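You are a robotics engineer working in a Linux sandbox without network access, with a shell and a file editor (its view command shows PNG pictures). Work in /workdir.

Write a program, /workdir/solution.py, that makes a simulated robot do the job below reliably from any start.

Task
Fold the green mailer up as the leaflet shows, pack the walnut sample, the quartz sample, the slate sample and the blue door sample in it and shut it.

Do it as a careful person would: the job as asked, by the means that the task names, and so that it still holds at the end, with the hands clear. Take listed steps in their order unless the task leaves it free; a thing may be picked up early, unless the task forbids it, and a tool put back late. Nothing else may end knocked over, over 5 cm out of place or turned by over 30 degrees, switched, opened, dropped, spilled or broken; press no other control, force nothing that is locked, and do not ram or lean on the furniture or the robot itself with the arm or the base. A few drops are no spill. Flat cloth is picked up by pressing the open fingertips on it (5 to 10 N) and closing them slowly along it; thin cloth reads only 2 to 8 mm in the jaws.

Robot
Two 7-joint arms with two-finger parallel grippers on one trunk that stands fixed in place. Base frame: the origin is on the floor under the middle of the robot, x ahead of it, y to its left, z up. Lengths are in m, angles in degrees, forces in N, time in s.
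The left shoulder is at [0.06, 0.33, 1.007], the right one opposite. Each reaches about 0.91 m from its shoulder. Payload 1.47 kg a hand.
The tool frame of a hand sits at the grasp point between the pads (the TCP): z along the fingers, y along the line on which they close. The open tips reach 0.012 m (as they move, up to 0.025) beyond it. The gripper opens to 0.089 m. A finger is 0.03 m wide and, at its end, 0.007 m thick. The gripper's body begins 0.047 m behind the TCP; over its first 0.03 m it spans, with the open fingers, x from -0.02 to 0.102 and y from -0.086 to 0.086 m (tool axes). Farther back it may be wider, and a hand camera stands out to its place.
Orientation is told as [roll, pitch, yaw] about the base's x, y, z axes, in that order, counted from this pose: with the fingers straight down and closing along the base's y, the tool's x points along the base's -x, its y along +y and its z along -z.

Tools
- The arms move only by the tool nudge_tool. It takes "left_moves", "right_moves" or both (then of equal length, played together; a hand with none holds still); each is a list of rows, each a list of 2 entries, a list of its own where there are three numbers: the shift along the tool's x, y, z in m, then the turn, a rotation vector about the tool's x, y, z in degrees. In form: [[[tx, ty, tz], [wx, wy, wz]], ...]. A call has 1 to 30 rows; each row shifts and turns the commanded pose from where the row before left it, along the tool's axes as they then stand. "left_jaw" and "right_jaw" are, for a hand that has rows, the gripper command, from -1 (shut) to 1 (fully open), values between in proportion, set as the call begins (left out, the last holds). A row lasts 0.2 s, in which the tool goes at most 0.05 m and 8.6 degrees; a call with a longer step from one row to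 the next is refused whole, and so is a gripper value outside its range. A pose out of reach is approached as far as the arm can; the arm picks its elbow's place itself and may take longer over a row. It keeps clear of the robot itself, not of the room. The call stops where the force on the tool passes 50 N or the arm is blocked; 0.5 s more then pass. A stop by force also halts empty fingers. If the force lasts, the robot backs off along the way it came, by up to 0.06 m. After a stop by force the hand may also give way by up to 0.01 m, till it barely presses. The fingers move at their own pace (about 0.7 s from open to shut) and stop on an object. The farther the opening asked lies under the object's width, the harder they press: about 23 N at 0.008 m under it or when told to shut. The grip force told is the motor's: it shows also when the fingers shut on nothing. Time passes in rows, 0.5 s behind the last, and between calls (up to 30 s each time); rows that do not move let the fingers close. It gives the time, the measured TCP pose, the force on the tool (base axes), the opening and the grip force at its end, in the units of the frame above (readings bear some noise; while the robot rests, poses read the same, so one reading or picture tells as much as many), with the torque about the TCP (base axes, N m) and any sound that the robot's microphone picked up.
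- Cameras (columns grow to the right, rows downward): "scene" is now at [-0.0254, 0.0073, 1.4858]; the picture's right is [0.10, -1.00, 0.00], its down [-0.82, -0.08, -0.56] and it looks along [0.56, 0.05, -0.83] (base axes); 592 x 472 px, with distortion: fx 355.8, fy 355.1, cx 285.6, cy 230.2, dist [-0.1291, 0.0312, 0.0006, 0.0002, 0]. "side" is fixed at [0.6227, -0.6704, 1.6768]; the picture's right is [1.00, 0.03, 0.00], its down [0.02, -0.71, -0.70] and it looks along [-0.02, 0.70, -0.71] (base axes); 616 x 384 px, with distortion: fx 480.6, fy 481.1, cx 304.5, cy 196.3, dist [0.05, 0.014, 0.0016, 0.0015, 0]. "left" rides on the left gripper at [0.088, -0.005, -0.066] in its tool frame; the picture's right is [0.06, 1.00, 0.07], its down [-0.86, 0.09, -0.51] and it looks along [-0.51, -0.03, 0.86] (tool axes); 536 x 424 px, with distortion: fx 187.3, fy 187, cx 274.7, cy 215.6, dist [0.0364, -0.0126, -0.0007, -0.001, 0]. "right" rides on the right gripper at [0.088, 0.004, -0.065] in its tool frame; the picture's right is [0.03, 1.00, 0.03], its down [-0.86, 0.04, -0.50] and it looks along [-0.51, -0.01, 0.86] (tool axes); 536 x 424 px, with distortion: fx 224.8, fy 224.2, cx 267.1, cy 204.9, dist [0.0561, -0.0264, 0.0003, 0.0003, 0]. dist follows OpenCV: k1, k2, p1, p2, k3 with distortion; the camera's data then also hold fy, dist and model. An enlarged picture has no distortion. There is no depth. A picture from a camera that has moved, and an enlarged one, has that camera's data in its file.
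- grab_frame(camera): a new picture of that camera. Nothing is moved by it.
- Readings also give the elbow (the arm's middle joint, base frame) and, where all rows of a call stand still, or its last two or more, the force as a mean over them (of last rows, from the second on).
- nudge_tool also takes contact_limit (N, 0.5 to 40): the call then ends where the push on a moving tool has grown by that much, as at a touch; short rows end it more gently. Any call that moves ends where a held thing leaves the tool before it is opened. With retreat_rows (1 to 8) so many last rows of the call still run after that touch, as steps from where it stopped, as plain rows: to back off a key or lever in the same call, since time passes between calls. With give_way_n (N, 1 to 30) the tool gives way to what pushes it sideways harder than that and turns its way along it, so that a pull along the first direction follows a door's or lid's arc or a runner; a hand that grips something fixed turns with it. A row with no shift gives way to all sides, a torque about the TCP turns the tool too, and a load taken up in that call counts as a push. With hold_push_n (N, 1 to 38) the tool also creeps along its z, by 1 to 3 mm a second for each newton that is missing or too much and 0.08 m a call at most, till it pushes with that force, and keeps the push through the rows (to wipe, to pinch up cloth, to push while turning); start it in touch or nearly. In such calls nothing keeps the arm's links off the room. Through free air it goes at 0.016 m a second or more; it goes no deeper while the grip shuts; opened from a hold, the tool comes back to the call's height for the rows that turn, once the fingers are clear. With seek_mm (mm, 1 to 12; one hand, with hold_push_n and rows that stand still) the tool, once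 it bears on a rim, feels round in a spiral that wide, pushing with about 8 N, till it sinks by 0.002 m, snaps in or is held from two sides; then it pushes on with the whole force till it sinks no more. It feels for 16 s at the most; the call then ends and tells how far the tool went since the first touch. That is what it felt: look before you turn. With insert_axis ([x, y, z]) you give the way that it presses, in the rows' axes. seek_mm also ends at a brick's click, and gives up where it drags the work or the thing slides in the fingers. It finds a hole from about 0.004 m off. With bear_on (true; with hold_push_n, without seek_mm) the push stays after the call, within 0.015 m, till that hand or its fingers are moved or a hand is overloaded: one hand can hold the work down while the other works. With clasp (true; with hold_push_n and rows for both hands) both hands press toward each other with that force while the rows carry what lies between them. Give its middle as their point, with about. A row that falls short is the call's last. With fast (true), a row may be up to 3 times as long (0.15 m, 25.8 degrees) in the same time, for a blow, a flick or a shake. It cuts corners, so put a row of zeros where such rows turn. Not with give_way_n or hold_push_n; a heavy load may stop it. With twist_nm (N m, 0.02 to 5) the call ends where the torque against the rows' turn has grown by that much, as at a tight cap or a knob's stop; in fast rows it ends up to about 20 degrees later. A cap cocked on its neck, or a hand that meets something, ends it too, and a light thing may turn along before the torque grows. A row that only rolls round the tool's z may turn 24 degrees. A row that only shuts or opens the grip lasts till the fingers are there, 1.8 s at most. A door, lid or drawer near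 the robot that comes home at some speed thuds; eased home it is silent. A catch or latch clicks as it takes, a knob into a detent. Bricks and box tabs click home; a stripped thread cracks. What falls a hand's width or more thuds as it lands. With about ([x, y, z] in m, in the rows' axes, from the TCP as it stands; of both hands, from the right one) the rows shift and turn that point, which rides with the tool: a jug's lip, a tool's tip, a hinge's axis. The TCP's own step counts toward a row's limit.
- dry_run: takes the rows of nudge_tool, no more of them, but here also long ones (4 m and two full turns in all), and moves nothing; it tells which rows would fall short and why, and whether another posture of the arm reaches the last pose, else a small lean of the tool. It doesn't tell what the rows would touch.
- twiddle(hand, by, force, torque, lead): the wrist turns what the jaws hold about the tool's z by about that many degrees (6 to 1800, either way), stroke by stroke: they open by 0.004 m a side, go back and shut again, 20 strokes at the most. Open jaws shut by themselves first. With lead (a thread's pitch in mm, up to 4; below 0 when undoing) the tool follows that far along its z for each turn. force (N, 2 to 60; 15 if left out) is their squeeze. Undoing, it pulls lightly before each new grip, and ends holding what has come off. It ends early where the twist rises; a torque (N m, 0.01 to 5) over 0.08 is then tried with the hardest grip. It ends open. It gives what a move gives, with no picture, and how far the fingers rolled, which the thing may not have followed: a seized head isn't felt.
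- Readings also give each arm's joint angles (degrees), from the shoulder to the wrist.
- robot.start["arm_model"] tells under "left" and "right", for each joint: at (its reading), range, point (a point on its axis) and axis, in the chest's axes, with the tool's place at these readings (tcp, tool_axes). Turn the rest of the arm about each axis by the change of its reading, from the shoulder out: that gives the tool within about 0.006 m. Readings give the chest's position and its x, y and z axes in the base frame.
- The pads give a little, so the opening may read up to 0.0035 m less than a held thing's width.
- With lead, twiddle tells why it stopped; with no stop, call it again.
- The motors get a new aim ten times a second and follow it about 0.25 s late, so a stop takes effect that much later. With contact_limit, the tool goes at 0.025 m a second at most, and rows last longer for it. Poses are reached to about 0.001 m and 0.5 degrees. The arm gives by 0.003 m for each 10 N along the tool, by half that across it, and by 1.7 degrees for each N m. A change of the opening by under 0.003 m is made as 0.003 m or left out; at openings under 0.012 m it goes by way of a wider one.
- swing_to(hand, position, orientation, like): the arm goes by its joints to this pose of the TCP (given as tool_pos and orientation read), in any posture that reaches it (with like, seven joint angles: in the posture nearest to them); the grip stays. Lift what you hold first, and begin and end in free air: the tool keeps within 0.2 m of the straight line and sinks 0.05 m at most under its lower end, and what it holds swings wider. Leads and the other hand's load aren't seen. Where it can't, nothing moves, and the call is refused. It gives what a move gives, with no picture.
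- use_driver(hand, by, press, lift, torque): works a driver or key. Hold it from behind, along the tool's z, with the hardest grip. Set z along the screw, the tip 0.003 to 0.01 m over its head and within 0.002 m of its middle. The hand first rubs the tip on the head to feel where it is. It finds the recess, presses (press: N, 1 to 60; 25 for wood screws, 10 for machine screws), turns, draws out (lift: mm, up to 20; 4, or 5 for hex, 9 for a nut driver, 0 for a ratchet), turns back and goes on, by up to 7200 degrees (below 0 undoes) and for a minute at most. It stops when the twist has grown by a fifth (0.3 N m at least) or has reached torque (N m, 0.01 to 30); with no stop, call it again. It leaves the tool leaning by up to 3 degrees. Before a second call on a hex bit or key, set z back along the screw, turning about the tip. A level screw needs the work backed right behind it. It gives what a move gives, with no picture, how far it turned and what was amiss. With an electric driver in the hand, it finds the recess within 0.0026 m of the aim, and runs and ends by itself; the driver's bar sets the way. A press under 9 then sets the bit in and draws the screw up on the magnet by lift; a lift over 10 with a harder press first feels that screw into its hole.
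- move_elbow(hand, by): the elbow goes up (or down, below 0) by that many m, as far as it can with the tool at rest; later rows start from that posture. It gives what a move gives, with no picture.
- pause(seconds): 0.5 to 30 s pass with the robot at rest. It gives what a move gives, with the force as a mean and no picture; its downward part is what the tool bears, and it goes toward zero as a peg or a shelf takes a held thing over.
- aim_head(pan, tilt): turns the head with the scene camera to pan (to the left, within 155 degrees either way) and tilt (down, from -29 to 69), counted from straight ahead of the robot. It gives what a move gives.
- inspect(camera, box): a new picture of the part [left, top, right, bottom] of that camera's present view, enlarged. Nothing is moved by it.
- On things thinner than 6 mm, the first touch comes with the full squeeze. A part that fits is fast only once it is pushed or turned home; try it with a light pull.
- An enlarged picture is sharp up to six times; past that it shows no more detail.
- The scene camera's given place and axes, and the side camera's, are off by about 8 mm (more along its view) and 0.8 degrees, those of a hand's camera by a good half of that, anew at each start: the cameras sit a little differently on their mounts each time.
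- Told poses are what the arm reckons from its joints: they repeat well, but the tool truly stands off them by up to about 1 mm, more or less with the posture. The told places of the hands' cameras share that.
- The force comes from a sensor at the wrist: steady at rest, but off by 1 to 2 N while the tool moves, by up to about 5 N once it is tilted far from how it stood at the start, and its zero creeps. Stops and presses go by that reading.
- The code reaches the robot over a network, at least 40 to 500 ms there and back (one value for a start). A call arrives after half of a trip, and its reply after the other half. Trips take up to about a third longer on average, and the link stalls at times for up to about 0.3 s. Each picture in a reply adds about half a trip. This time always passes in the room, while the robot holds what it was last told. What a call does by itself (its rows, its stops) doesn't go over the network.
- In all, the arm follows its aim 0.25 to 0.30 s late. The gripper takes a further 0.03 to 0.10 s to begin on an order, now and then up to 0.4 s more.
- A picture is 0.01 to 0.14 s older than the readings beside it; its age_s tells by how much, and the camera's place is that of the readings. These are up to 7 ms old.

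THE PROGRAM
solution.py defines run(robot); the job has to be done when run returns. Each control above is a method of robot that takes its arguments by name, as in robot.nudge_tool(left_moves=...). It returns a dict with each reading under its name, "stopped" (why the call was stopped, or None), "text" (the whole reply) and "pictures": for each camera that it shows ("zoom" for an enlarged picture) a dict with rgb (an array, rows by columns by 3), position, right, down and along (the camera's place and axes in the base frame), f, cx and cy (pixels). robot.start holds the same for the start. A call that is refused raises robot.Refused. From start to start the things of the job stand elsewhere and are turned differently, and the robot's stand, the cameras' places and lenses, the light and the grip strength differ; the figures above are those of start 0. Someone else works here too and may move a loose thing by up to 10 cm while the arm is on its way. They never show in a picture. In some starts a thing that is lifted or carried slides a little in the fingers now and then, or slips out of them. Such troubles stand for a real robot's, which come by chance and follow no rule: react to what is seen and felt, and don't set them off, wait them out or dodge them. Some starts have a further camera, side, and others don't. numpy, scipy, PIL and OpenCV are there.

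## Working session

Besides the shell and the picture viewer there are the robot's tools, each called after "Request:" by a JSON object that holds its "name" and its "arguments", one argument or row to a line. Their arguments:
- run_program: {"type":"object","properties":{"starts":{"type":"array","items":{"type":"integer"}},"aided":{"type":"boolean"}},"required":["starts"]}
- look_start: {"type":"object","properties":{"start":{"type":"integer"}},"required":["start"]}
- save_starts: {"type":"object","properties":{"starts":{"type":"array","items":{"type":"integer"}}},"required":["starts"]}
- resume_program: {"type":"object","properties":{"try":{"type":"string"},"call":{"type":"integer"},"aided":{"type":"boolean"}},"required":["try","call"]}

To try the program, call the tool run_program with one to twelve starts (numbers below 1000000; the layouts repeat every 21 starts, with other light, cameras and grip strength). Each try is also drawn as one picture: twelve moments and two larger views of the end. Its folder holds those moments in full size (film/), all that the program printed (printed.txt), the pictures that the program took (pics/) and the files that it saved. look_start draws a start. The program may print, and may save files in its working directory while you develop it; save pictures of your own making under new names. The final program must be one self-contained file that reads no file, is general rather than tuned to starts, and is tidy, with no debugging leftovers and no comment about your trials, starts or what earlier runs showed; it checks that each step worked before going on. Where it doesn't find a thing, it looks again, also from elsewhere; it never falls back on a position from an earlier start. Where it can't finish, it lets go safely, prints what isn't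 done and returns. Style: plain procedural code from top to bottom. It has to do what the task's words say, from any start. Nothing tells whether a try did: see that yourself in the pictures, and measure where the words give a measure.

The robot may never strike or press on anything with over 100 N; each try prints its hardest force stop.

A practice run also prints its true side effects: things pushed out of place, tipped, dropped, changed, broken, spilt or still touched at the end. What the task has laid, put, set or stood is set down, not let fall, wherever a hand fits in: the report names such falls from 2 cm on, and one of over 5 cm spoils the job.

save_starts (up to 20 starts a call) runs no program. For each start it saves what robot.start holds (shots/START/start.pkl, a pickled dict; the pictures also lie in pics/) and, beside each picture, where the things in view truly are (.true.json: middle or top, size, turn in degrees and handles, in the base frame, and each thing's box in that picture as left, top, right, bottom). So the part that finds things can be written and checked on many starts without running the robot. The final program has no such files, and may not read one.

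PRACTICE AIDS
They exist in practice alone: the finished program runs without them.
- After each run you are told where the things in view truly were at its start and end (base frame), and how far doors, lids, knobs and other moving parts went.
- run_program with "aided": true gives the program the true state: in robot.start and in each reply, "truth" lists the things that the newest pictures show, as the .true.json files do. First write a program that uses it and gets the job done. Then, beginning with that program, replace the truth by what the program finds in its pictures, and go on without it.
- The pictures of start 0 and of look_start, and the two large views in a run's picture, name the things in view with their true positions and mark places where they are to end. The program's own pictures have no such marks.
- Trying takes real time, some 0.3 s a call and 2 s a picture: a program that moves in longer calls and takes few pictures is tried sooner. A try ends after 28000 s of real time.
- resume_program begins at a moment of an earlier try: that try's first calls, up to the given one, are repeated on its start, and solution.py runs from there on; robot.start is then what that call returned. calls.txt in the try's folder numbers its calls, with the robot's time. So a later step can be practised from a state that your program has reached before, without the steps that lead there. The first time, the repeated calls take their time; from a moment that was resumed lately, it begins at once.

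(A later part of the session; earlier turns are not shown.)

```bash
cd /workdir && cat dev/prep.py
```

```text
# ---------------------------------------------------------------- looking around

def shoulder(hand):
    return np.array([60.0, -330 * SIDE[hand], 1007])


def wrist_turn(hand, pose):
    """The bearing of a pose from the shoulder, and about how far the last joint is turned there; both count outward."""
    x, y, _ = pose[0] - shoulder(hand)
    bearing = -SIDE[hand] * np.degrees(np.arctan2(y, x))
    return bearing, wrap(-SIDE[hand] * np.degrees(np.arctan2(pose[1][0, 1], -pose[1][1, 1])) - bearing)


def stretch(hand, pose):
    """How far the wrist is from the shoulder at a pose."""
    along = pose[1][:, 2]
    flange = pose[0] - 271 * along - shoulder(hand)
    return np.linalg.norm(flange - 76 * unit(flange - (flange @ along) * along))


def reachable(hand, pose):
    return 180 < stretch(hand, pose) < ARM and abs(wrist_turn(hand, pose)[1]) < 150


def reach(hand, pose):
    """Swings the arm to a pose in its elbow-up posture."""
    bearing, turn = wrist_turn(hand, pose)
    like = [-bearing, 10, 0, 115, 0, 55, turn]
    try:
        swing(hand, pose, like)
    except G["robot"].Refused:
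        point, axes = G["aim"][hand]
        move({hand: [(np.array([*point[:2], 1000]), axes), (shoulder(hand) + [380, -100 * SIDE[hand], 0], axes)]})
        swing(hand, pose, like)


def rest(*hands):
    for hand in hands:
        pose = shoulder(hand) + [280, -190 * SIDE[hand], -20], tool(-70 * SIDE[hand])
        if np.linalg.norm(G["aim"][hand][0] - pose[0]) > 5:
            reach(hand, pose)


def mailer_points():
    return np.vstack([placed(name, RIMS[name][0], G["folds"], G["origin"], G["yaw"]) for name in PANELS])


def turn_head(pan):
    if G.get("pan") != pan:
        G["pan"], G["reply"] = pan, G["robot"].aim_head(pan=pan, tilt=50)
    return grab("scene")


def locate(*creases, height=False):
    """Measures where the mailer is and how far the named creases are folded."""
    expected = dict(G["folds"])
    loose = [name for name in PANELS if name in creases or name in expected and name.split()[-1] in ("lid", "tuck", "wing")]
    for pan in (None, 0, 20, -20):
        if pan is not None:
            G["folds"] = dict(expected)
            spot_mailer(turn_head(pan))
        pic = zoom("scene", mailer_points(), 40)
        fit_mailer([pic], height=height, reaches=(30, 24, 16, 12, 8, 4))
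        for name in creases:
            scan_crease(pic, name)
        seen = fit_mailer([pic], loose, height=height, reaches=(8, 6, 4, 2, 2))
        note("locate", pic, seen, creases)
        if seen > (0.7 if pan is None else 0.58):
            return
    raise Unfinished("the mailer can't be made out")


def open_top(pic, points):
    """Whether points lie on the part of the table that a camera sees free of the leaflet, the tray and the hands."""
    depth, left, _ = table_place(points).T
    behind, beside, _ = ((points - G["leaflet"][0]) @ rot(UP, G["leaflet"][1])).T
    free = (depth > 5) & (depth < 620) & (left > G["ends"][0]) & (left < G["ends"][1])
    free &= (behind < -10) | (abs(beside) > LEAFLET_WIDTH / 2 + 10 + 0.3 * behind)
    sight = (points - pic["place"]) / np.linalg.norm(points - pic["place"], axis=1)[:, None]
    for hand, (point, axes) in G["aim"].items():
        for back, radius in [(25, 60)] if hand == pic["name"] else [(60, 95), (160, 95), (260, 95)]:
            free &= np.linalg.norm(np.cross(sight, point - back * axes[:, 2] - pic["place"]), axis=1) > radius
    if "left outer" in G["folds"]:
        near = free & (np.linalg.norm(points - G["origin"], axis=1) < 200)
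        free[near] = ~covered(pic, points[near], 5)
    return free


def best_block(pic, place, radius):
    """The sample near a place, lying flat or else on its edge."""
    flat = find_blocks(pic, place, radius, 1, 1)[0]
    return flat if flat[0] > CLEAR else max(flat, find_blocks(pic, place, radius, 1, 1, ON_EDGE)[0], key=lambda block: block[0])


def table_view(where):
    """A picture of the table from the head at a pan, or from a hand."""
    if where not in HANDS:
        return turn_head(where)
    reach(where, (np.array([600, -250 * SIDE[where], G["origin"][2] + 290]), tool(0, -20)))
    move({where: G["aim"][where]}, jaws={where: 0}, wait=2)
    return grab(where)


def find_samples(count, views=(0, 25, -25, *HANDS)):
    """Up to so many samples on the table, each as the middle of its foot and the direction of its length."""
    samples = []
    for where in views:
        view = table_view(where)
        for _, place, _ in find_blocks(view, np.array([520, 0, G["origin"][2]]), 780, 10 / 3, count + 2, allowed=open_top):
            if len(samples) < count and all(np.linalg.norm(place - other) > 38 for other, _ in samples):
                pic = zoom(view["name"], place[None], 90)
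                score, place, yaw = best_block(pic, place, 45)
                note("sample", pic, score, place, yaw)
                if score > CLEAR and all(np.linalg.norm(place - other) > 38 for other, _ in samples) and open_top(pic, place[None])[0]:
                    samples.append((place, yaw))
        rest(*HANDS)
        if len(samples) == count:
            break
    if where:
        turn_head(0)
    return samples


def feel_table():
    """Finds the blank, and the table's height by touching it."""
    eye = turn_head(0)["place"]
    for _ in range(3):
        spot_mailer(turn_head(0))
        locate(height=True)
        middle = at(*MIDDLE, CARD, DOWN)[0]
        hand = "left" if middle[1] > 0 else "right"
        axes = upright(hand, middle)
        move({hand: (middle + 70 * UP, axes)}, jaws={hand: 0}, wait=2)
        move({hand: (middle - 70 * UP, axes)}, step=5, contact_limit=4)
        felt, z = G["reply"]["stopped"], measured(hand)[0][2] - lowest(axes) - CARD
        move({hand: shifted(hand, [0, 0, 120])})
        rest(hand)
        if felt:
            G["origin"] = eye + (G["origin"] - eye) * (z - eye[2]) / (G["origin"][2] - eye[2])
            return
    raise Unfinished("the table wasn't felt")


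def calibrate(hands):
    """Finds how the head's camera and those of these hands sit on their mounts, from several views of the flat blank."""
    for _ in range(3):
        pics, mounts = [], dict(G["mount"])
        for hand in hands:
            away = (at(*MIDDLE, 0, DOWN)[0] - shoulder(hand)) * [1, 1, 0] + [30, 0, 0]
            point = np.array([*(shoulder(hand) + unit(away) * min(np.linalg.norm(away), 620))[:2], G["origin"][2] + 270])
            for heading in (-80, 5, 90):
                move({hand: (point, tool(-SIDE[hand] * heading))}, jaws={hand: 89}, wait=3)
                pics.append(zoom(hand, mailer_points(), 30))
            rest(hand)
        spot_mailer(turn_head(0))
        pics.append(zoom("scene", mailer_points(), 40))
        fit_mailer(pics[-1:], reaches=(30, 24, 16, 12, 8))
        fit_mailer(pics[:-1], reaches=(50, 40, 30, 24, 16))
        seen = fit_mailer(pics, cameras=("scene", *hands), reaches=(50, 40, 30, 24, 16, 12, 8, 4, 2, 2, 2))
        note("calibrate", pics, seen)
        if seen > 0.6:
            return pics
        G["mount"] = mounts
    raise Unfinished("the cameras don't agree on the blank")


def survey():
    """Finds the table's edge and ends, and the leaflet."""
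    pic = turn_head(0)
    find_edge([pic], 240, 560, np.arange(-24, 24.1, 0.5), 420)
    find_ends(pic)
    note("table", pic, find_leaflet(pic))


# ---------------------------------------------------------------- handling the samples

def upright(hand, point):
    """The most upright tool that reaches a point."""
    x, y, _ = point - shoulder(hand)
    choices = [tool(np.degrees(np.arctan2(y, x)), pitch) for pitch in (0, -15, -30, -45)]
    return next((axes for axes in choices if reachable(hand, (point, axes))), choices[-1])


def shortening(gap):
    """How far open fingertips stay behind shut ones."""
    return 54.3 - np.sqrt(55 ** 2 - (gap / 2 - 9) ** 2)


def grip_pose(place, axes, width):
    return place + (6 + 15 * abs(axes[2, 0])) * UP + shortening(width) * axes[:, 2], axes


def obstacles(samples):
    """Points on the leaflet, on the standing parts of the mailer and on the given samples."""
    left, up = (a.ravel() for a in np.meshgrid(np.linspace(-230, 230, 24), np.linspace(0, 360, 19)))
    foot, yaw = G["leaflet"]
    mailer = mailer_points()
    return np.vstack([leaflet_points(foot - rot(UP, yaw) @ [25, 0, 0], yaw, left, up), mailer[mailer[:, 2] > G["origin"][2] + 6]]
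                     + [grid(place + 16 * UP, turn, (30, 20), 10).reshape(-1, 3) for place, turn in samples])


def clashes(pose, width, points):
    """How many of the points the open hand would meet on its way down to a pose."""
    x, y, z = ((np.vstack([points, points - 25 * UP]) - pose[0]) @ pose[1]).T
    parts = (-19, 19, width / 2 + 26, -20, 60), (-24, 24, 94, 55, 110), (-70, 46, 62, 85, 330), (0, 122, 24, 75, 175)
    return sum(((x > a) & (x < b) & (abs(y) < half) & (-z > near) & (-z < far)).sum() for a, b, half, near, far in parts)


def grips(sample, hands, widths, pitches, points):
    """The ways to take a sample, best first: cost, hand, heading, pitch and the width between the pads."""
    (place, yaw), found = sample, []
    for hand in hands:
        for width in widths:
            for turn in (0, 180, 20, -20, 200, 160) if len(pitches) > 1 else (0, 180):
                for pitch in pitches:
                    heading = yaw + turn + 90 * (width == SAMPLE[0])
                    pose = grip_pose(place, tool(heading, pitch), width)
                    if reachable(hand, pose):
                        cost = abs(pitch) + 0.1 * abs(wrist_turn(hand, pose)[1] + 30) + 0.15 * SIDE[hand] * place[1]
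                        found.append((cost + 100 * (turn % 180 > 0) + 200 * clashes(pose, width, points), hand, heading, pitch, width))
    return sorted(found)


def pick(sample, hand, heading, pitch, width):
    """Looks at a sample from close by and closes the hand on it. Gives its place and the hand's heading, or None."""
    place, before = sample
    point, axes = grip_pose(place, tool(heading, pitch), width)
    hover = point - 80 * axes[:, 2] + 40 * UP, axes
    reach(hand, hover)
    move({hand: hover}, jaws={hand: 89}, wait=1)
    pic = zoom(hand, place[None], 90)
    score, place, yaw = best_block(pic, place, 45)
    note("sample", pic, score, place, yaw)
    heading += wrap(yaw - before, 180)
    point, axes = grip_pose(place, tool(heading, pitch), width)
    if score < CLEAR or abs(wrist_turn(hand, (point, axes))[1]) > 165:
        return None
    if not move({hand: (point + 22 * UP, axes)}, step=20, jaws={hand: width + 26}, wait=2):
        if not move({hand: (point, axes)}, step=5, contact_limit=5):
            move({hand: (point, axes)}, jaws={hand: width - 15})
            if abs(opening(hand) - width + 1) < 4:
                return place, heading
    move({hand: G["aim"][hand]}, jaws={hand: width + 26})
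    move({hand: [shifted(hand, [0, 0, 25]), hover]}, step=20)
    return None


def lower(hand, pose):
    """Lowers the held sample from over a pose until it stands. Gives how far above the pose that is."""
    move({hand: (pose[0] - 5 * UP, pose[1])}, step=4, contact_limit=3)
    return measured(hand)[0][2] - pose[0][2]


def release(hand, gap):
    move({hand: G["aim"][hand]}, jaws={hand: gap})
    move({hand: shifted(hand, [0, 0, 20])}, step=7)


def route(hand, start, heading, end, pitch, width, points):
    """Poses that carry a sample low over the table from one place to another, clear of these points and of the edge."""
    def pose(place):
        turn = wrist_turn(hand, (place, DOWN))[0] - wrist_turn(hand, (start, DOWN))[0]
        return grip_pose(place + CARRY * UP, tool(heading - SIDE[hand] * turn, pitch), width)

    def cost(via):
        way = np.vstack([np.linspace(start, via, 8), np.linspace(via, end, 8)])
        length = np.linalg.norm(via - start) + np.linalg.norm(via - end)
        hits = sum(clashes(pose(place), width + 20, points) for place in way) + 20 * (not reachable(hand, pose(via)))
        return length + 100 * hits + 20 * max(0, 110 - table_place(via)[0])

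    via = min(grid((start + end) / 2, 0, (200, 200), 50).reshape(-1, 3), key=cost)
    return [pose(place) for place in (start, via, end)]


def lay_down(hand, heading, place, pitch, width, way):
    """Carries the held sample along a way and puts it on the table."""
    down = grip_pose(place, tool(heading, pitch), width)
    if not move({hand: way + [(down[0] + CARRY * UP, down[1]), (down[0] + 8 * UP, down[1])]}, step=30, wait=1):
        lower(hand, down)
    release(hand, width + 22)
    move({hand: shifted(hand, 10 * UP - 80 * G["aim"][hand][1][:, 2])})


def in_the_way(points):
    """How far samples at these points would reach into the room that sliding, turning and folding the blank take."""
    start, spot = at(*MIDDLE, 0, DOWN)[0], turning_spot()
    depth = 310 - np.linalg.norm(points - spot, axis=1)
    for share in np.linspace(0.1, 1, 10):
        u, v, _ = ((points - G["origin"] - share * (spot - start)) @ rot(UP, G["yaw"])).T
        for half, front, back in ((222, -53, 53), (140, -109, 200), (81, 0, 261)):
            depth = np.maximum(depth, 35 + 30 * share - np.hypot(np.maximum(abs(u) - half, 0), v - np.clip(v, front, back)))
    ahead, aside, _ = (points - folding_spot()).T
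    return np.max([depth, np.minimum(450 - abs(aside), 80 - abs(ahead + 10)), np.minimum(190 - abs(aside), 330 - ahead)], axis=0)


def parking(sample, grip, others):
    """The nearest place and heading at which a gripped sample is out of the way and can later be taken for packing."""
    (place, yaw), (_, hand, heading, pitch, width) = sample, grip
    spots = on_table(np.arange(110, 480, 15.0), np.arange(G["ends"][0] + 70, G["ends"][1] - 70, 15)[:, None]).reshape(-1, 3)
    points = obstacles(others)
    crowding = np.maximum(0, 85 - np.linalg.norm(spots[:, None] - points, axis=2).min(1))
    cost = np.linalg.norm(spots - place, axis=1) + 0.5 * np.linalg.norm(spots - folding_spot(), axis=1)
    cost += 20 * (np.maximum(0, in_the_way(spots) + 20) + crowding) + 2000 * (abs(spots[:, 1]) > 1.05 * spots[:, 0])
    for spot in spots[cost.argsort()]:
        for turn in (0, 40, -40):
            pose = grip_pose(spot, tool(heading + turn, pitch), width)
            if reachable(hand, pose) and not clashes(pose, width, points) and packable((spot + [25, 0, 0], yaw + turn), points):
                return spot, heading + turn
    raise Unfinished("there is no room to put a sample aside")


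def packable(sample, points):
    hand = "left" if sample[0][1] > folding_spot()[1] else "right"
    return all(any(grip[0] < 150 for grip in grips(sample, [hand], SAMPLE[:1], [pitch], points)) for pitch in (0, 18))


def put_aside(sample, others, attempt):
    choices = grips(sample, HANDS, SAMPLE[:2], (0, -15, -30, -45), obstacles(others))
    if not choices:
        raise Unfinished("a sample is out of reach")
    choices = [grip for grip in choices if grip[0] < choices[0][0] + 60]
    _, hand, heading, pitch, width = grip = choices[attempt % len(choices)]
    spot, last = parking(sample, grip, others)
    note("park", sample[0], grip, spot, last)
    taken = pick(sample, hand, heading, pitch, width)
    if taken:
        lay_down(hand, last, spot, pitch, width, route(hand, *taken, spot, pitch, width, obstacles(others))[:-1])
    rest(hand)
    return bool(taken)


def clear_table():
    misses = 0
    for _ in range(10):
        samples = G["samples"] = find_samples(4)
        depth = in_the_way(np.array([place for place, _ in samples]).reshape(-1, 3))
        if not (depth > 0).any():
            return
        first = max(np.flatnonzero(depth > 0), key=lambda i: abs(samples[i][0][1]))
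        misses = 0 if put_aside(samples.pop(first), samples, misses // 2) else misses + 1


# ---------------------------------------------------------------- bringing the blank to the table's edge

def work_line():
    return np.clip(0.3 * np.mean(G["ends"]), -50, 50)


def turning_spot():
    return on_table(145, work_line() - 110 * sin(G["square"]))


def folding_spot():
    return np.array([np.clip(G["edge"] + 150, 520, 575), work_line(), G["origin"][2]])


def corner_pose(hand, corner, middle, yaw, z=0.0, heading=90):
    """A fingertip on the table in a corner of a blank that lies so. Far out, it leans toward the shoulder."""
    turn = rot(UP, yaw)
    point = middle + turn @ [corner[0] - MIDDLE[0], corner[1] - MIDDLE[1], z]
    away = (point - shoulder(hand)) * [1, 1, 0]
    lean = np.interp(np.linalg.norm(away), [660, 780], [0, 22]) * (unit(away) @ turn[:, 0])
    return point + 5 * abs(sin(lean)) * UP, turn @ rot([0, 1, 0], -lean) @ tool(heading)


def cage_room(cage, middle, yaw, points, overhang):
    """The least room that the fingertips in a cage have: to the table's edge, the arms' reach, each other and the points."""
    poses = [corner_pose(hand, corner, middle, yaw) for hand, corner in zip(HANDS, cage)]
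    return min(min(table_place(pose[0])[0] + overhang, ARM - stretch(hand, pose), np.linalg.norm(points - pose[0], axis=1).min() - 30,
                   (poses[0][0] - poses[1][0])[1] - 170) for hand, pose in zip(HANDS, poses))


def next_stroke(goal, points):
    """The cage to use now and the pose to bring the blank to with it, on the best way to a goal. None if no cage fits."""
    here = at(*MIDDLE, 0, DOWN)[0], G["yaw"]
    places = grid(turning_spot(), G["square"], (50, 25), 25)[:, ::2].reshape(-1, 3)
    poses = [here, goal] + [(place, G["yaw"] + turn) for turn in range(0, 360, 10) for place in places]
    room = np.array([[cage_room(cage, *pose, points, 60 if i < 2 else -15) for i, pose in enumerate(poses)] for cage in CAGES])
    if room[:, 0].max() < 0:
        return None
    tight = np.exp(-np.maximum(room, -100) / 10) + 20 * (room < 0)
    tight += [max(0, 250 - np.linalg.norm(points - place, axis=1).min()) / 20 + np.linalg.norm(place - goal[0]) / 1000 for place, _ in poses]
    to_go = np.where(np.arange(len(poses)) == 1, 0, np.inf)
    for _ in range(6):
        to_go = np.minimum(to_go, (tight + 1 + (tight + to_go).min(1, keepdims=True)).min(0))
    to_go[0] = np.inf
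    if not in_middle():
        to_go[:2] = to_go[2 + len(places):] = np.inf
    cage, pose = np.unravel_index((tight[:, :1] + tight + to_go).argmin(), tight.shape)
    note("stroke", int(cage), poses[pose][0], float(poses[pose][1]), room[cage, [0, pose]], float(to_go[pose]))
    return CAGES[cage], *poses[pose]


def slide(cage, middle, yaw):
    """Sets the two fingertips in a cage and slides the blank to a pose."""
    start, turn, paths = at(*MIDDLE, 0, DOWN)[0], wrap(yaw - G["yaw"]), {}
    beyond = middle + 5 * unit(middle - start)
    for hand, corner in zip(HANDS, cage):
        halfway = corner_pose(hand, corner, (start + middle) / 2, G["yaw"] + turn / 2)
        heading = 90 if abs(wrist_turn(hand, halfway)[1]) < 90 else -90
        low = -2.5 if table_place(at(*corner, 0, DOWN)[0])[0] > -5 else 1
        keys = [(0, 75), (0, 8)] + [(share, low) for share in np.linspace(0, 1, 3 + int(abs(turn) / 4))] + [(1, 10), (1, 75)]
        paths[hand] = [corner_pose(hand, corner, start + share * (beyond - start), G["yaw"] + share * turn, z, heading) for share, z in keys]
        reach(hand, paths[hand][0])
    for part, step in ((slice(1, 2), 18), (slice(2, 3), 4), (slice(3, -2), 15)):
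        if move({h: paths[h][part] for h in HANDS}, step=step, jaws=SHUT, wait=1):
            break
        note("cage", *HANDS)
    move({h: [shifted(h, [0, 0, 10]), shifted(h, [0, 0, 75])] for h in HANDS})
    G["origin"], G["yaw"] = middle - rot(UP, yaw) @ [*MIDDLE, 0], wrap(yaw)


def drag():
    """Presses one fingertip on the blank and draws it part of the way to the turning spot."""
    start = at(*MIDDLE, CARD, DOWN)[0]
    way = (turning_spot() - start) * [1, 1, 0]
    way *= min(1, 90 / np.linalg.norm(way))
    point = min((at(0, v, CARD, DOWN)[0] - 0.2 * way for v in (0, 160)), key=lambda p: np.linalg.norm(p - turning_spot()))
    hand = "left" if point[1] > 0 else "right"
    axes = upright(hand, point)
    point += lowest(axes) * UP
    reach(hand, (point + 75 * UP, axes))
    if not move({hand: [(point + z * UP, axes) for z in (50, 30, 15, 6, 0, -4, -4)]}, jaws={hand: 0}):
        move({hand: (point + way - 4 * UP, axes)}, step=20)
    move({hand: [shifted(hand, [0, 0, 10]), shifted(hand, [0, 0, 75])]})
    G["origin"] = G["origin"] + 0.7 * way


def in_middle():
    return np.linalg.norm(at(*MIDDLE, 0, DOWN)[0] - turning_spot()) < 85


def bring_to_edge():
    """Turns the blank square to the table, with its front wall over the edge."""
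    for _ in range(12):
        goal = on_table(56 + MIDDLE[1], table_place(turning_spot())[1]), G["square"] - 90
        short, aside, _ = table_place(goal[0]) - table_place(at(*MIDDLE, 0, DOWN)[0])
        if abs(wrap(goal[1] - G["yaw"])) < 3.5 and abs(short) < 6 and abs(aside) < 20:
            return
        stroke = next_stroke(goal, obstacles(G["samples"]))
        if stroke:
            slide(*stroke)
        else:
            drag()
        rest(*HANDS)
        locate()
    raise Unfinished("the blank doesn't come to the table's edge")


def lay_out():
    """Finds everything, clears the room that the work needs and brings the blank to the table's edge."""
    rest(*HANDS)
    feel_table()
    calibrate(["left" if G["origin"][1] > 0 else "right"])
    survey()
    clear_table()
    locate()
    bring_to_edge()
    find_edge(calibrate(HANDS)[:-1], G["edge"] - 30, G["edge"] + 30, G["square"] + np.arange(-3, 3.1, 0.5), 420)
    log("edge", G["edge"], G["square"])
```

```bash
cd /workdir && for s in 11 13; do ./lg 055_start$s "pack the" 150 "fold the tuck" | grep -E "down|inside|\[[0-9]+ |park"; done; for s in 3 11 13; do ./lg 055_start$s "shut the" 160 | grep -vE "^green|pinch| q |File|^    " | tail -14 | awk '!/ lid [lr] / || NR%2==0'; done
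```

```text
#272 down l 35.1,26.4,10.8 e 0.0,0.0,0.0 F -0.2,-0.3,-0.7 w60.0 |2.8,0.0,0.2,0.8
inside [((0.84), '33,27,3', 16), ((0.75), '26,24,19', 16), ((0.27), '23,8,3', 40), ((0.0), '-37,32,3', 16), ((0.0), '-32,-7,3', 16), ((0.0), '44,-17,3
#296 down r -35.4,27.3,25.5 e 0.0,0.0,0.0 F 0.8,0.0,-1.2 w60.0 Lin=62 Lout=46 Ltop=58 |-0.7,-0.5,0.2,0.5
inside [((0.88), '-35,27,3', 16), ((0.88), '32,27,3', 16), ((0.81), '-28,25,19', 16), ((0.76), '32,26,19', 16), ((0.35), '-23,10,3', 40), ((0.32), '32
#318 down r 34.8,-19.7,6.1 e 0.0,0.0,0.0 F -0.4,0.3,-0.2 w60.0 |-0.0,-0.5,0.2,0.5
inside [((0.9), '34,-20,3', 16), ((0.88), '31,27,3', 16), ((0.87), '-35,27,3', 16), ((0.8), '-28,25,19', 16), ((0.76), '31,26,19', 16), ((0.74), '38,-
#339 down l -34.0,-19.4,51.5 e 0.0,0.0,0.0 F 0.9,-1.3,1.6 w60.0 Lin=70 Lout=51 Ltop=51 |2.9,-0.1,0.2,1.1
inside [((0.89), '-36,27,3', 16), ((0.87), '33,-20,3', 16), ((0.85), '32,27,3', 16), ((0.8), '27,-20,19', 16), ((0.79), '-35,25,19', 16), ((0.78), '25
#362 down l -34.9,-20.2,5.5 e 0.0,0.0,0.0 F 0.8,-0.4,-0.1 w60.0 Lbe=80 Lfe=82 Lin=53 Lout=26 Ltop=31 |9.5,-0.6,0.2,1.8
inside [((0.91), '-45,-18,3', 16), ((0.9), '-35,27,3', 16), ((0.87), '34,-20,3', 16), ((0.86), '32,27,3', 16), ((0.83), '-46,-18,19', 16), ((0.82), '-
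#286 down r 35.2,27.0,10.6 e 0.0,0.0,0.0 F 0.2,-0.0,0.1 w60.0 Lin=102 |-0.0,-1.0,-0.4,-0.1
inside [((0.91), '35,26,3', 16), ((0.71), '37,23,19', 16), ((0.27), '39,10,3', 40), ((0.0), '63,-17,3', 16), ((0.0), '-24,30,3', 16), ((0.0), '26,-16,
#322 down l -33.9,26.9,10.2 e 0.0,0.0,0.0 F -0.4,-0.3,0.2 w60.0 Lin=102 Ltop=72 |0.1,-0.7,-0.4,-0.1
inside [((0.88), '44,26,3', 16), ((0.88), '-25,27,3', 16), ((0.79), '36,24,19', 16), ((0.71), '-25,26,19', 16), ((0.28), '34,12,3', 40), ((0.25), '-26
#344 down l 35.1,-19.3,5.5 e 0.0,0.0,0.0 F -0.4,0.3,0.0 w60.0 |2.4,-1.0,-0.4,0.4
inside [((0.91), '33,-18,3', 16), ((0.88), '44,26,3', 16), ((0.88), '-25,27,3', 16), ((0.81), '26,-19,19', 16), ((0.79), '35,23,19', 16), ((0.72), '-2
#366 down l -34.4,-19.5,51.1 e 0.0,0.0,0.0 F -0.4,-0.7,0.4 w60.3 Lin=70 Lout=52 Ltop=50 |1.4,-0.2,-0.4,0.3
inside [((0.91), '34,-18,3', 16), ((0.88), '46,26,3', 16), ((0.86), '-25,27,3', 16), ((0.82), '27,-19,19', 16), ((0.78), '40,23,19', 16), ((0.69), '-3
#389 down l -34.3,-20.1,5.5 e 0.0,0.0,0.0 F -0.4,0.1,0.1 w60.0 Lbe=79 Lfe=82 Lin=62 Lout=24 Ltop=31 |8.9,-1.2,-0.4,0.9
inside [((0.91), '-43,-18,3', 16), ((0.91), '35,-18,3', 16), ((0.89), '-25,28,3', 16), ((0.88), '45,27,3', 16), ((0.81), '27,-18,19', 16), ((0.77), '3
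#440 lid r -0.6,-7.7,99.7 e -0.6,2.1,3.1 F -0.2,2.3,2.6 w46.5 Lin=70 Lwg=79 lid=13 Rwg=82 T=130 |-1.1,-24.2,0.1,0.3
#442 lid r 0.3,-14.6,86.0 e 0.3,2.1,2.7 F 0.1,1.0,4.2 w46.5 Lin=68 Lwg=79 lid=12 Rwg=82 T=118 |-0.7,-35.2,0.1,-0.2
#444 lid r 0.1,-17.0,81.7 e 0.1,3.9,8.5 F 2.5,-0.1,12.0 w47.2 Lin=72 Lwg=78 lid=15 Rwg=82 T=112 |-0.7,-37.2,0.1,-0.3
#446 lid r -0.2,-13.7,85.6 e -0.2,11.4,21.0 F 5.5,1.3,27.4 w47.5 Lin=68 Lwg=78 lid=6 Rwg=82 T=112 |-0.7,-37.2,0.1,-0.3
HINDERED the lid is caught
#454 locate 0.45 584,-42,744 -91.0 lid:29 |-0.8,-46.4,0.1,-0.0
#456 locate 0.63 538,-40,744 89.1 lid:62 |0.2,0.3,0.1,179.9
Traceback (most recent call last):
<run_path>.Unfinished: could not shut the lid

   [457 nudge_tool] right hand out of reach, approached as far as the arm can: row 16 (row 16: the arm is stretched; short by 0.005 m and 2.0 degrees)
HINDERED a pose is out of reach
   [461 nudge_tool] right hand out of reach, approached as far as the arm can: row 2 (row 2: the arm is stretched; short by 0.01 m and 0.0 degrees)
   [462 nudge_tool] right hand out of reach, approached as far as the arm can: row 2 (row 2: the arm is stretched; short by 0.019 m and 0.0 degrees)
#465 locate 0.75 526,-5,747 88.0 lid:89 |0.3,0.1,0.2,180.0
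== shut the lid 465 1125.1
   [466 nudge_tool] right hand out of reach, approached as far as the arm can: row 20 (row 20: the arm is stretched; short by 0.011 m and 2.0 degrees)
HINDERED a pose is out of reach
   [468 nudge_tool] right hand out of reach, approached as far as the arm can: row 1 (row 1: the arm is stretched; short by 0.007 m and 0.0 degrees)
   [469 nudge_tool] right hand out of reach, approached as far as the arm can: row 2 (row 2: the arm is stretched; short by 0.02 m and 0.0 degrees)
#471 locate 0.75 526,-5,747 88.0 lid:89 |0.3,0.0,0.2,180.0
Traceback (most recent call last):
<run_path>.Unfinished: could not shut the lid

#466 lid l 0.1,-19.2,79.9 e 0.1,1.8,1.8 F -0.7,-0.7,3.8 w46.4 Lfe=82 Lwg=83 lid=56 Rwg=88 T=118 |0.2,-4.0,-0.4,0.1
#468 lid l 0.7,-21.7,72.9 e 0.7,1.7,4.0 F -1.5,-3.8,7.9 w46.7 Lfe=82 Lwg=83 lid=68 Rwg=88 T=112 |0.2,-2.0,-0.4,0.1
#470 lid l 1.1,-23.1,69.0 e 1.1,2.6,8.1 F -2.3,-4.5,12.3 w48.7 Lfe=82 Lwg=83 lid=80 Rwg=89 T=100 |0.9,-0.4,-0.4,0.1
   [472 nudge_tool] stopped in row 4 (left hand): the held thing left the tool
#474 home l 0.6,-38.0,56.8 e 0.6,-0.0,1.8 F 0.4,-0.1,2.8 Lfe=82 Lwg=83 lid=92 Rwg=89 T=87 |0.6,-0.4,-0.4,0.6
#477 check l -209.7,-0.5,100.3 e 0.3,-0.5,0.3 F -0.5,0.4,0.1 w88.7 Lbe=79 Lfe=82 Lin=61 Lwg=83 Lout=16 Ltop=31 lid=92 T=87 |0.6,-0.3,-0.4,0.4
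#478 locate 0.83 584,38,735 -89.4 Lbe=79 Lfe=82 Lin=61 Lwg=83 Lout=16 Ltop=31 lid=92 T=87 |-0.9,-0.1,-0.4,0.2
#479 locate 1.00 584,38,735 -89.4 lid:90 Lbe=79 Lfe=82 Lin=61 Lwg=83 Lout=16 Ltop=31 lid=92 T=87 |-0.9,-0.1,-0.4,0.2
#480 later l -211.2,0.2,100.3 e 0.3,-0.5,0.3 F -0.3,0.4,0.1 w88.7 Lbe=79 Lfe=82 Lin=61 Lwg=83 Lout=16 Ltop=31 lid=92 T=87 |-0.9,-0.1,-0.4,0.2
DONE 1019.5
```

```bash
cd /workdir && cat dev/see.py
```

```text
# ---------------------------------------------------------------- cameras

def picture(name, shot):
    rgb = np.asarray(shot["rgb"], np.float32)
    return dict(name=name, rgb=rgb, place=1000 * np.array(shot["position"], float), dist=shot.get("dist", np.zeros(5)),
                axes=np.array([shot["right"], shot["down"], shot["along"]], float).T,
                focal=np.array([shot["f"], shot.get("fy", shot["f"])]), middle=np.array([shot["cx"], shot["cy"]]))


def project(pic, points):
    mount = G["mount"][pic["name"]]
    d = ((points - pic["place"]) @ pic["axes"] - mount[:3]) @ Rotation.from_rotvec(mount[3:], degrees=True).as_matrix()
    depth = np.maximum(d[..., 2], 0.45 * np.linalg.norm(d, axis=-1))
    x, y = d[..., 0] / depth, d[..., 1] / depth
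    k1, k2, p1, p2, k3 = pic["dist"]
    r = np.minimum(x * x + y * y, 2)
    gain = 1 + r * (k1 + r * (k2 + r * k3))
    bent = x * gain + 2 * p1 * x * y + p2 * (r + 2 * x * x), y * gain + p1 * (r + 2 * y * y) + 2 * p2 * x * y
    return pic["middle"] + pic["focal"] * np.stack(bent, -1)


def read(image, pixels):
    pixels = np.asarray(pixels, np.float32)
    return cv2.remap(image, pixels[..., 0], pixels[..., 1], cv2.INTER_LINEAR, borderMode=cv2.BORDER_REPLICATE)


def shown(pic, pixels):
    return ((pixels > 2) & (pixels < np.array(pic["rgb"].shape[1::-1]) - 3)).all(-1)


def grid(middle, yaw, half, cell):
    """Level points in rows and columns along the two axes of a frame turned by yaw."""
    a, b = (np.arange(-(h // cell), h // cell + 1) * cell for h in half)
    turn = rot(UP, yaw)
    return middle + a[:, None, None] * turn[:, 0] + b[None, :, None] * turn[:, 1]


def grab(name):
    G["lens"][name] = picture(name, G["robot"].grab_frame(camera=name)["pictures"][name])
    G["lens"][name]["tool"] = measured(name) if name in HANDS else None
    return G["lens"][name]


def zoom(name, points, margin):
    """An enlarged picture of these points and so many mm around them."""
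    lens = G["lens"].get(name) or grab(name)
    if name in HANDS:
        (then, old), (now, new) = lens["tool"], measured(name)
        points = (points - now) @ new @ old.T + then
    pixels = project(lens, np.vstack([points + margin * way for way in np.vstack([np.eye(3), -np.eye(3)])]))
    size = np.array(lens["rgb"].shape[1::-1])
    span = size * min(1, (np.ptp(pixels, axis=0) / size).max())
    corner = np.clip((pixels.min(0) + pixels.max(0) - span) / 2, 0, size - span)
    return picture(name, G["robot"].inspect(camera=name, box=[int(c) for c in (*corner, *(corner + span))])["pictures"]["zoom"])


def green(pic):
    """How surely each pixel shows the mailer's green, from 0 to 1."""
    if "green" not in pic:
        r, g, b = np.moveaxis(cv2.GaussianBlur(pic["rgb"], (0, 0), 0.7), 2, 0)
        pic["green"] = np.clip(((g - r) / (g + r + 20) - 0.04) / 0.13, 0, 1) * np.clip((g - b) / 5, 0, 1) * np.clip((b - r + 14) / 10, 0, 1)
    return pic["green"]


def shows_green(pic, points):
    keep("green", [pic]); log("green", read(green(pic), project(pic, points[None])).mean().round(2), project(pic, points).mean(0))
    return read(green(pic), project(pic, points[None])).mean() > 0.4


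def tones(pic):
    """Brightness and two colour differences, all on a log scale."""
    if "tones" not in pic:
        r, g, b = np.moveaxis(np.log(cv2.GaussianBlur(pic["rgb"], (0, 0), 0.7) + 25), 2, 0)
        pic["tones"] = np.dstack([(r + g + b) / 3, 1.5 * (r - g), 1.5 * (g - b)])
    return pic["tones"]


# ---------------------------------------------------------------- finding the mailer

def placed(name, points, folds, origin, yaw):
    turn, shift = panel_pose(name, folds)
    return origin + (points @ turn.T + shift) @ rot(UP, yaw).T


def spot_mailer(pic):
    """Sets the mailer's rough place and turn by matching its outline over the whole table."""
    cell, middle = 4, np.array([600, 0, G["origin"][2]])
    points = grid(middle, 0, (600, 900), cell)
    pixels = project(pic, points)
    seen = (read(green(pic), pixels) * shown(pic, pixels)).astype(np.float32)
    found = []
    for yaw in range(0, 360, 5):
        shape = np.zeros((161, 161), np.float32)
        for name, panel in PANELS.items():
            rays = placed(name, np.array([(*p, CARD) for p in panel[3]]), G["folds"], G["origin"], yaw) - pic["place"]
            shadow = pic["place"] + rays * (middle[2] - pic["place"][2]) / rays[:, 2:] - G["origin"]
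            cv2.fillPoly(shape, [np.round(shadow[:, 1::-1] / cell + 80).astype(np.int32)], 1)
        match = cv2.filter2D(seen, -1, 2 * shape - cv2.dilate(shape, np.ones((13, 13))), borderType=cv2.BORDER_CONSTANT) / shape.sum()
        found.append((match.max(), yaw, points.reshape(-1, 3)[match.argmax()]))
    score, G["yaw"], G["origin"] = max(found, key=lambda f: f[0])
    return score


def rims():
    """Points along each panel's outline, their outward directions, and whether they lie on a cut edge."""
    result = {}
    for name, (_, _, _, outline) in PANELS.items():
        rows = []
        for a, b in zip(np.array(outline, float), np.roll(outline, -1, 0)):
            count = int(np.linalg.norm(b - a) // 5)
            rows += [(*(a + (b - a) * (k + 0.5) / count), 0, *unit([(b - a)[1], (a - b)[0], 0])) for k in range(count)]
        points, out = np.hsplit(np.array(rows), 2)
        result[name] = points, out, ~np.any([within(p[3], points + 0.5 * out) for p in PANELS.values()], 0)
    return result


RIMS = rims()


def covered(pic, points, reach):
    """Whether the mailer lies on the sight line to each point, at most that far behind it."""
    hit = np.zeros(len(points), bool)
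    for name, panel in PANELS.items():
        turn, shift = panel_pose(name, G["folds"])
        eye = (local(pic["place"]) - shift) @ turn
        rays = (points - pic["place"]) @ rot(UP, G["yaw"]) @ turn
        for face in (0, CARD):
            t = (face - eye[2]) / (rays[:, 2] + 1e-9)
            hit |= (t > 0) & ((t - 1) * np.linalg.norm(rays, axis=1) < reach) & within(panel[3], eye + t[:, None] * rays)
    return hit


def rim_profiles(pic, names, reach):
    """For each point where a panel's green should be seen to end: its panel, its place on the blank, the outward
    direction in the picture, the pixels along that direction, and how sharply the green falls off at each."""
    rows = []
    for name in names:
        points, out, cut = RIMS[name]
        turn, shift = panel_pose(name, G["folds"])
        sight = (local(pic["place"]) - shift) @ turn - points
        sight /= np.linalg.norm(sight, axis=1)[:, None]
        facing = (sight * out).sum(1)
        points = points + np.outer((sight[:, 2] > 0) ^ (~cut & (facing > 0)), [0, 0, CARD])
        near = placed(name, np.stack([points, points + np.cross(UP, out), points + 4 * out], 1), G["folds"], G["origin"], G["yaw"])
        rows.append([column[abs(sight[:, 2]) > 0.04] for column in (np.full(len(cut), name), points, near, cut & (facing > 0.45))])
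    panel, points, near, brown = (np.concatenate(column) for column in zip(*rows))
    pixels = project(pic, near)
    normal = (pixels[:, 1] - pixels[:, 0])[:, ::-1] * [1, -1]
    normal *= (np.sign((normal * (pixels[:, 2] - pixels[:, 0])).sum(1)) / (np.linalg.norm(normal, axis=1) + 1e-9))[:, None]
    keep = shown(pic, pixels[:, 0]) & ~covered(pic, near[:, 0], -4) & (brown | ~covered(pic, near[:, 2], 1000))
    line = pixels[keep, :1] + np.arange(-reach - 2, reach + 2.1, 0.5)[:, None] * normal[keep, None]
    level = read(green(pic), line) if keep.any() else line[..., 0]
    return panel[keep], points[keep], normal[keep], line[:, 4:-4], level[:, 1:-7] - level[:, 7:-1]


def rim_matches(pic, reach):
    """The rim points that are found within so many pixels, with where they are found; and their share of all."""
    panel, points, normal, line, fall = rim_profiles(pic, PANELS, reach)
    best = (fall * np.exp(-0.7 * np.linspace(-1, 1, fall.shape[1]) ** 2)).argmax(1)
    keep = np.flatnonzero(fall[np.arange(len(best)), best] > 0.4)
    target, normal = line[keep, best[keep]], normal[keep]
    if len(keep):
        offsets = np.arange(-3, 3.1, 0.5)
        slope = np.maximum(-np.diff(read(pic["rgb"][..., 1] - pic["rgb"][..., 0], target[:, None] + offsets[:, None] * normal[:, None])), 0.01) ** 3
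        target = target + normal * (slope @ (offsets[1:] - 0.25) / slope.sum(1))[:, None]
    return panel[keep], points[keep], normal, target, len(keep) / max(len(best), 40)


def fit_mailer(pics, creases=(), cameras=(), height=False, reaches=(16, 12, 8, 4, 2, 2)):
    """Refines the mailer's place, the named creases and the named cameras' mounts. Gives the least share of its rim seen."""
    def apply(x):
        G["origin"] = np.array([x[0], x[1], x[2] if height else G["origin"][2]])
        G["yaw"] = wrap(x[3])
        G["folds"].update(zip(creases, x[4:]))
        G["mount"].update(zip(cameras, x[4 + len(creases):].reshape(-1, 6)))

    def misses(x):
        apply(x)
        parts = [np.zeros(0)]
        for pic, (panel, points, normal, target, _) in zip(pics, found):
            world = points.copy()
            for name in set(panel):
                world[panel == name] = placed(name, points[panel == name], G["folds"], G["origin"], G["yaw"])
            parts.append(((project(pic, world) - target) * normal).sum(1))
        return np.concatenate(parts)

    prior = np.array([*G["origin"], G["yaw"], *(G["folds"].get(c, 0) for c in creases), *[0] * 6 * len(cameras)], float)
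    spread = np.array([50, 50, 50, 20] + [4] * len(creases) + [3, 3, 3, 0.3, 0.3, 0.3] * len(cameras))
    x = np.concatenate([prior[:4 + len(creases)]] + [G["mount"][c] for c in cameras])
    for reach in reaches:
        found = [rim_matches(pic, reach) for pic in pics]
        miss = misses(x)
        slopes = np.array([misses(x + 0.01 * e) - miss for e in np.eye(len(x))]) / 0.01
        step = np.zeros(len(x))
        for _ in range(8):
            weighted = slopes / (1 + ((miss + step @ slopes) / (0.35 * reach)) ** 2) / reach
            step = -np.linalg.solve(weighted @ slopes.T + np.diag(spread ** -2.0), weighted @ miss + (x - prior) / spread ** 2)
        x = x + step
        apply(x)
    return min(f[4] for f in found)


def scan_crease(pic, name):
    """Sets a crease to the angle at which the rims that turn with it fit the picture best."""
    moving = [name]
    for panel in PANELS:
        if PANELS[panel][0] in moving:
            moving.append(panel)
    expected, scores = G["folds"].get(name, 0), {}
    for angle in range(-21, 130, 3):
        G["folds"][name] = angle
        scores[angle] = (rim_profiles(pic, moving, 2)[4].max(1) - 0.3).sum() - 0.01 * abs(angle - expected)
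    G["folds"][name] = max(scores, key=scores.get)


# ---------------------------------------------------------------- finding the table, the leaflet and the samples

def line_strength(pic, points, across):
    """How much the colour changes across each row of points, along most of that row."""
    ahead, behind = project(pic, points + across), project(pic, points - across)
    change = np.linalg.norm(read(tones(pic), ahead) - read(tones(pic), behind), axis=-1)
    usable = shown(pic, ahead) & (read(green(pic), ahead) + read(green(pic), behind) < 0.5)
    ranked = np.sort(np.where(usable, change, np.inf), axis=1)
    count = usable.sum(1)
    return np.where(count > 0.25 * usable.shape[1], ranked[np.arange(len(count)), count // 3], 0)


def find_edge(pics, nearest, farthest, yaws, half):
    """Sets the table's front edge: its x at y = 0, and the direction that leads square onto the table."""
    found = []
    for yaw in yaws:
        points = grid(np.array([(nearest + farthest) / 2, 0, G["origin"][2]]), yaw, ((farthest - nearest) / 2, half), 2)[:, ::4]
        strength = sum(np.sqrt(line_strength(pic, points, rot(UP, yaw) @ [3, 0, 0])) for pic in pics)
        x, y, _ = points[strength.argmax(), 0]
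        found.append((strength.max(), x + y * sin(yaw) / cos(yaw), yaw))
    _, G["edge"], G["square"] = max(found)


def on_table(depth, left, z=0.0):
    """The point so far behind the table's edge and so far along it to the left."""
    return np.stack(np.broadcast_arrays(depth, left, z), -1) @ rot(UP, G["square"]).T + [G["edge"], 0, G["origin"][2]]


def table_place(points):
    return (points - on_table(0, 0)) @ rot(UP, G["square"])


def find_ends(pic):
    """Sets where the table ends on the right and on the left."""
    lefts = np.arange(-1000.0, 1000, 4)
    strength = ndimage.maximum_filter1d(line_strength(pic, on_table(np.arange(20, 520, 8), lefts[:, None]), rot(UP, G["square"]) @ [0, 6, 0]), 9)
    span = TABLE_WIDTH // 4
    first = (np.sqrt(strength[:-span]) + np.sqrt(strength[span:])).argmax()
    G["ends"] = lefts[first], lefts[first + span]


def leaflet_points(foot, yaw, left, up):
    """Points of a leaflet that stands with the middle of its foot there."""
    return foot + np.stack([up * sin(LEAFLET_LEAN), left, up * cos(LEAFLET_LEAN)], -1) @ rot(UP, yaw).T


def find_leaflet(pic):
    """Sets the place and turn of the leaflet, a light sheet, from its foot and its two sides."""
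    t = np.linspace(0.05, 0.95, 12)
    feet = on_table(np.arange(280, 700, 6.0), np.arange(G["ends"][0] + 200, G["ends"][1] - 200, 6)[:, None]).reshape(-1, 1, 3)
    light, found = np.log(pic["rgb"][..., 1:].mean(2) + 25), []
    for yaw in G["square"] + np.arange(-24, 25, 2):
        levels = []
        for inset in (5, -5):
            half = LEAFLET_WIDTH / 2 - inset
            left, up = np.r_[(2 * t - 1) * half, 0 * t + half, 0 * t - half], np.r_[0 * t + 1.5 * inset, 220 * t, 220 * t]
            levels.append(read(light, project(pic, leaflet_points(feet, yaw, left, up))))
        score = np.clip(levels[0] - levels[1], -0.1, 0.25).mean(1)
        found.append((score.max(), yaw, feet[score.argmax(), 0]))
    score, yaw, foot = max(found, key=lambda f: f[0])
    G["leaflet"] = foot, yaw
    return score


def block_scores(pic, middle, yaw, half, cell, size):
    """For a block of this size and turn, standing at each point of a grid: how clearly its four sides show."""
    points, lines, score = grid(middle, yaw, half, cell), [], 0
    for z in (size[2], 0):
        image = read(tones(pic), project(pic, points + z * UP))
        slopes = [np.roll(image, 1, axis) - np.roll(image, -1, axis) for axis in (0, 1)]
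        power = [(s * s).sum(-1, keepdims=True) for s in slopes]
        runs = (int(0.9 * size[1] / cell) | 1, 1), (1, int(0.9 * size[0] / cell) | 1)
        lines.append([np.linalg.norm(cv2.blur(s * p / (sum(power) + 1e-6) / (np.sqrt(sum(power)) + 0.1), run), axis=-1)
                      for s, p, run in zip(slopes, power, runs)])
    toward = (pic["place"] - points) @ rot(UP, yaw)
    for axis, (upper, lower) in enumerate(zip(*lines)):
        for sign in (-1, 1):
            side = np.where(sign * toward[..., axis] > 0, (upper + lower) / 2, upper)
            score = score + 0.25 / (0.01 + np.roll(side, -sign * round(size[axis] / 2 / cell), axis))
    inner = int(size[0] / 2 / cell) + 2
    keep = (slice(inner, -inner),) * 2
    return points[keep].reshape(-1, 3), (shown(pic, project(pic, points)) / score)[keep].ravel()


def find_blocks(pic, middle, radius, cell, count, size=SAMPLE, allowed=None):
    """The clearest blocks around a point, each as its score, the middle of its foot and the direction of its length."""
    rows, blocks = [], []
    for yaw in range(-90, 90, 10 if cell > 2 else 3):
        points, score = block_scores(pic, middle, yaw, (radius + 40, radius + 40), cell, size)
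        score *= (np.linalg.norm(points - middle, axis=1) < radius) & (allowed(pic, points) if allowed else True)
        best = np.argpartition(-score, 600)[:600]
        tops = points[best, None] + grid(size[2] * UP, yaw, (0.4 * size[0], 0.4 * size[1]), 12).reshape(-1, 3)
        bare = read(green(pic), project(pic, tops)).mean(1) < 0.3
        rows.append(np.column_stack([score[best] * bare, points[best], np.full(600, yaw)]))
    rows = np.vstack(rows)
    while len(rows) and len(blocks) < count:
        row = rows[rows[:, 0].argmax()]
        blocks.append((row[0], row[1:4], row[4]))
        rows = rows[np.linalg.norm(rows[:, 1:4] - row[1:4], axis=1) > 35]
    return blocks
```

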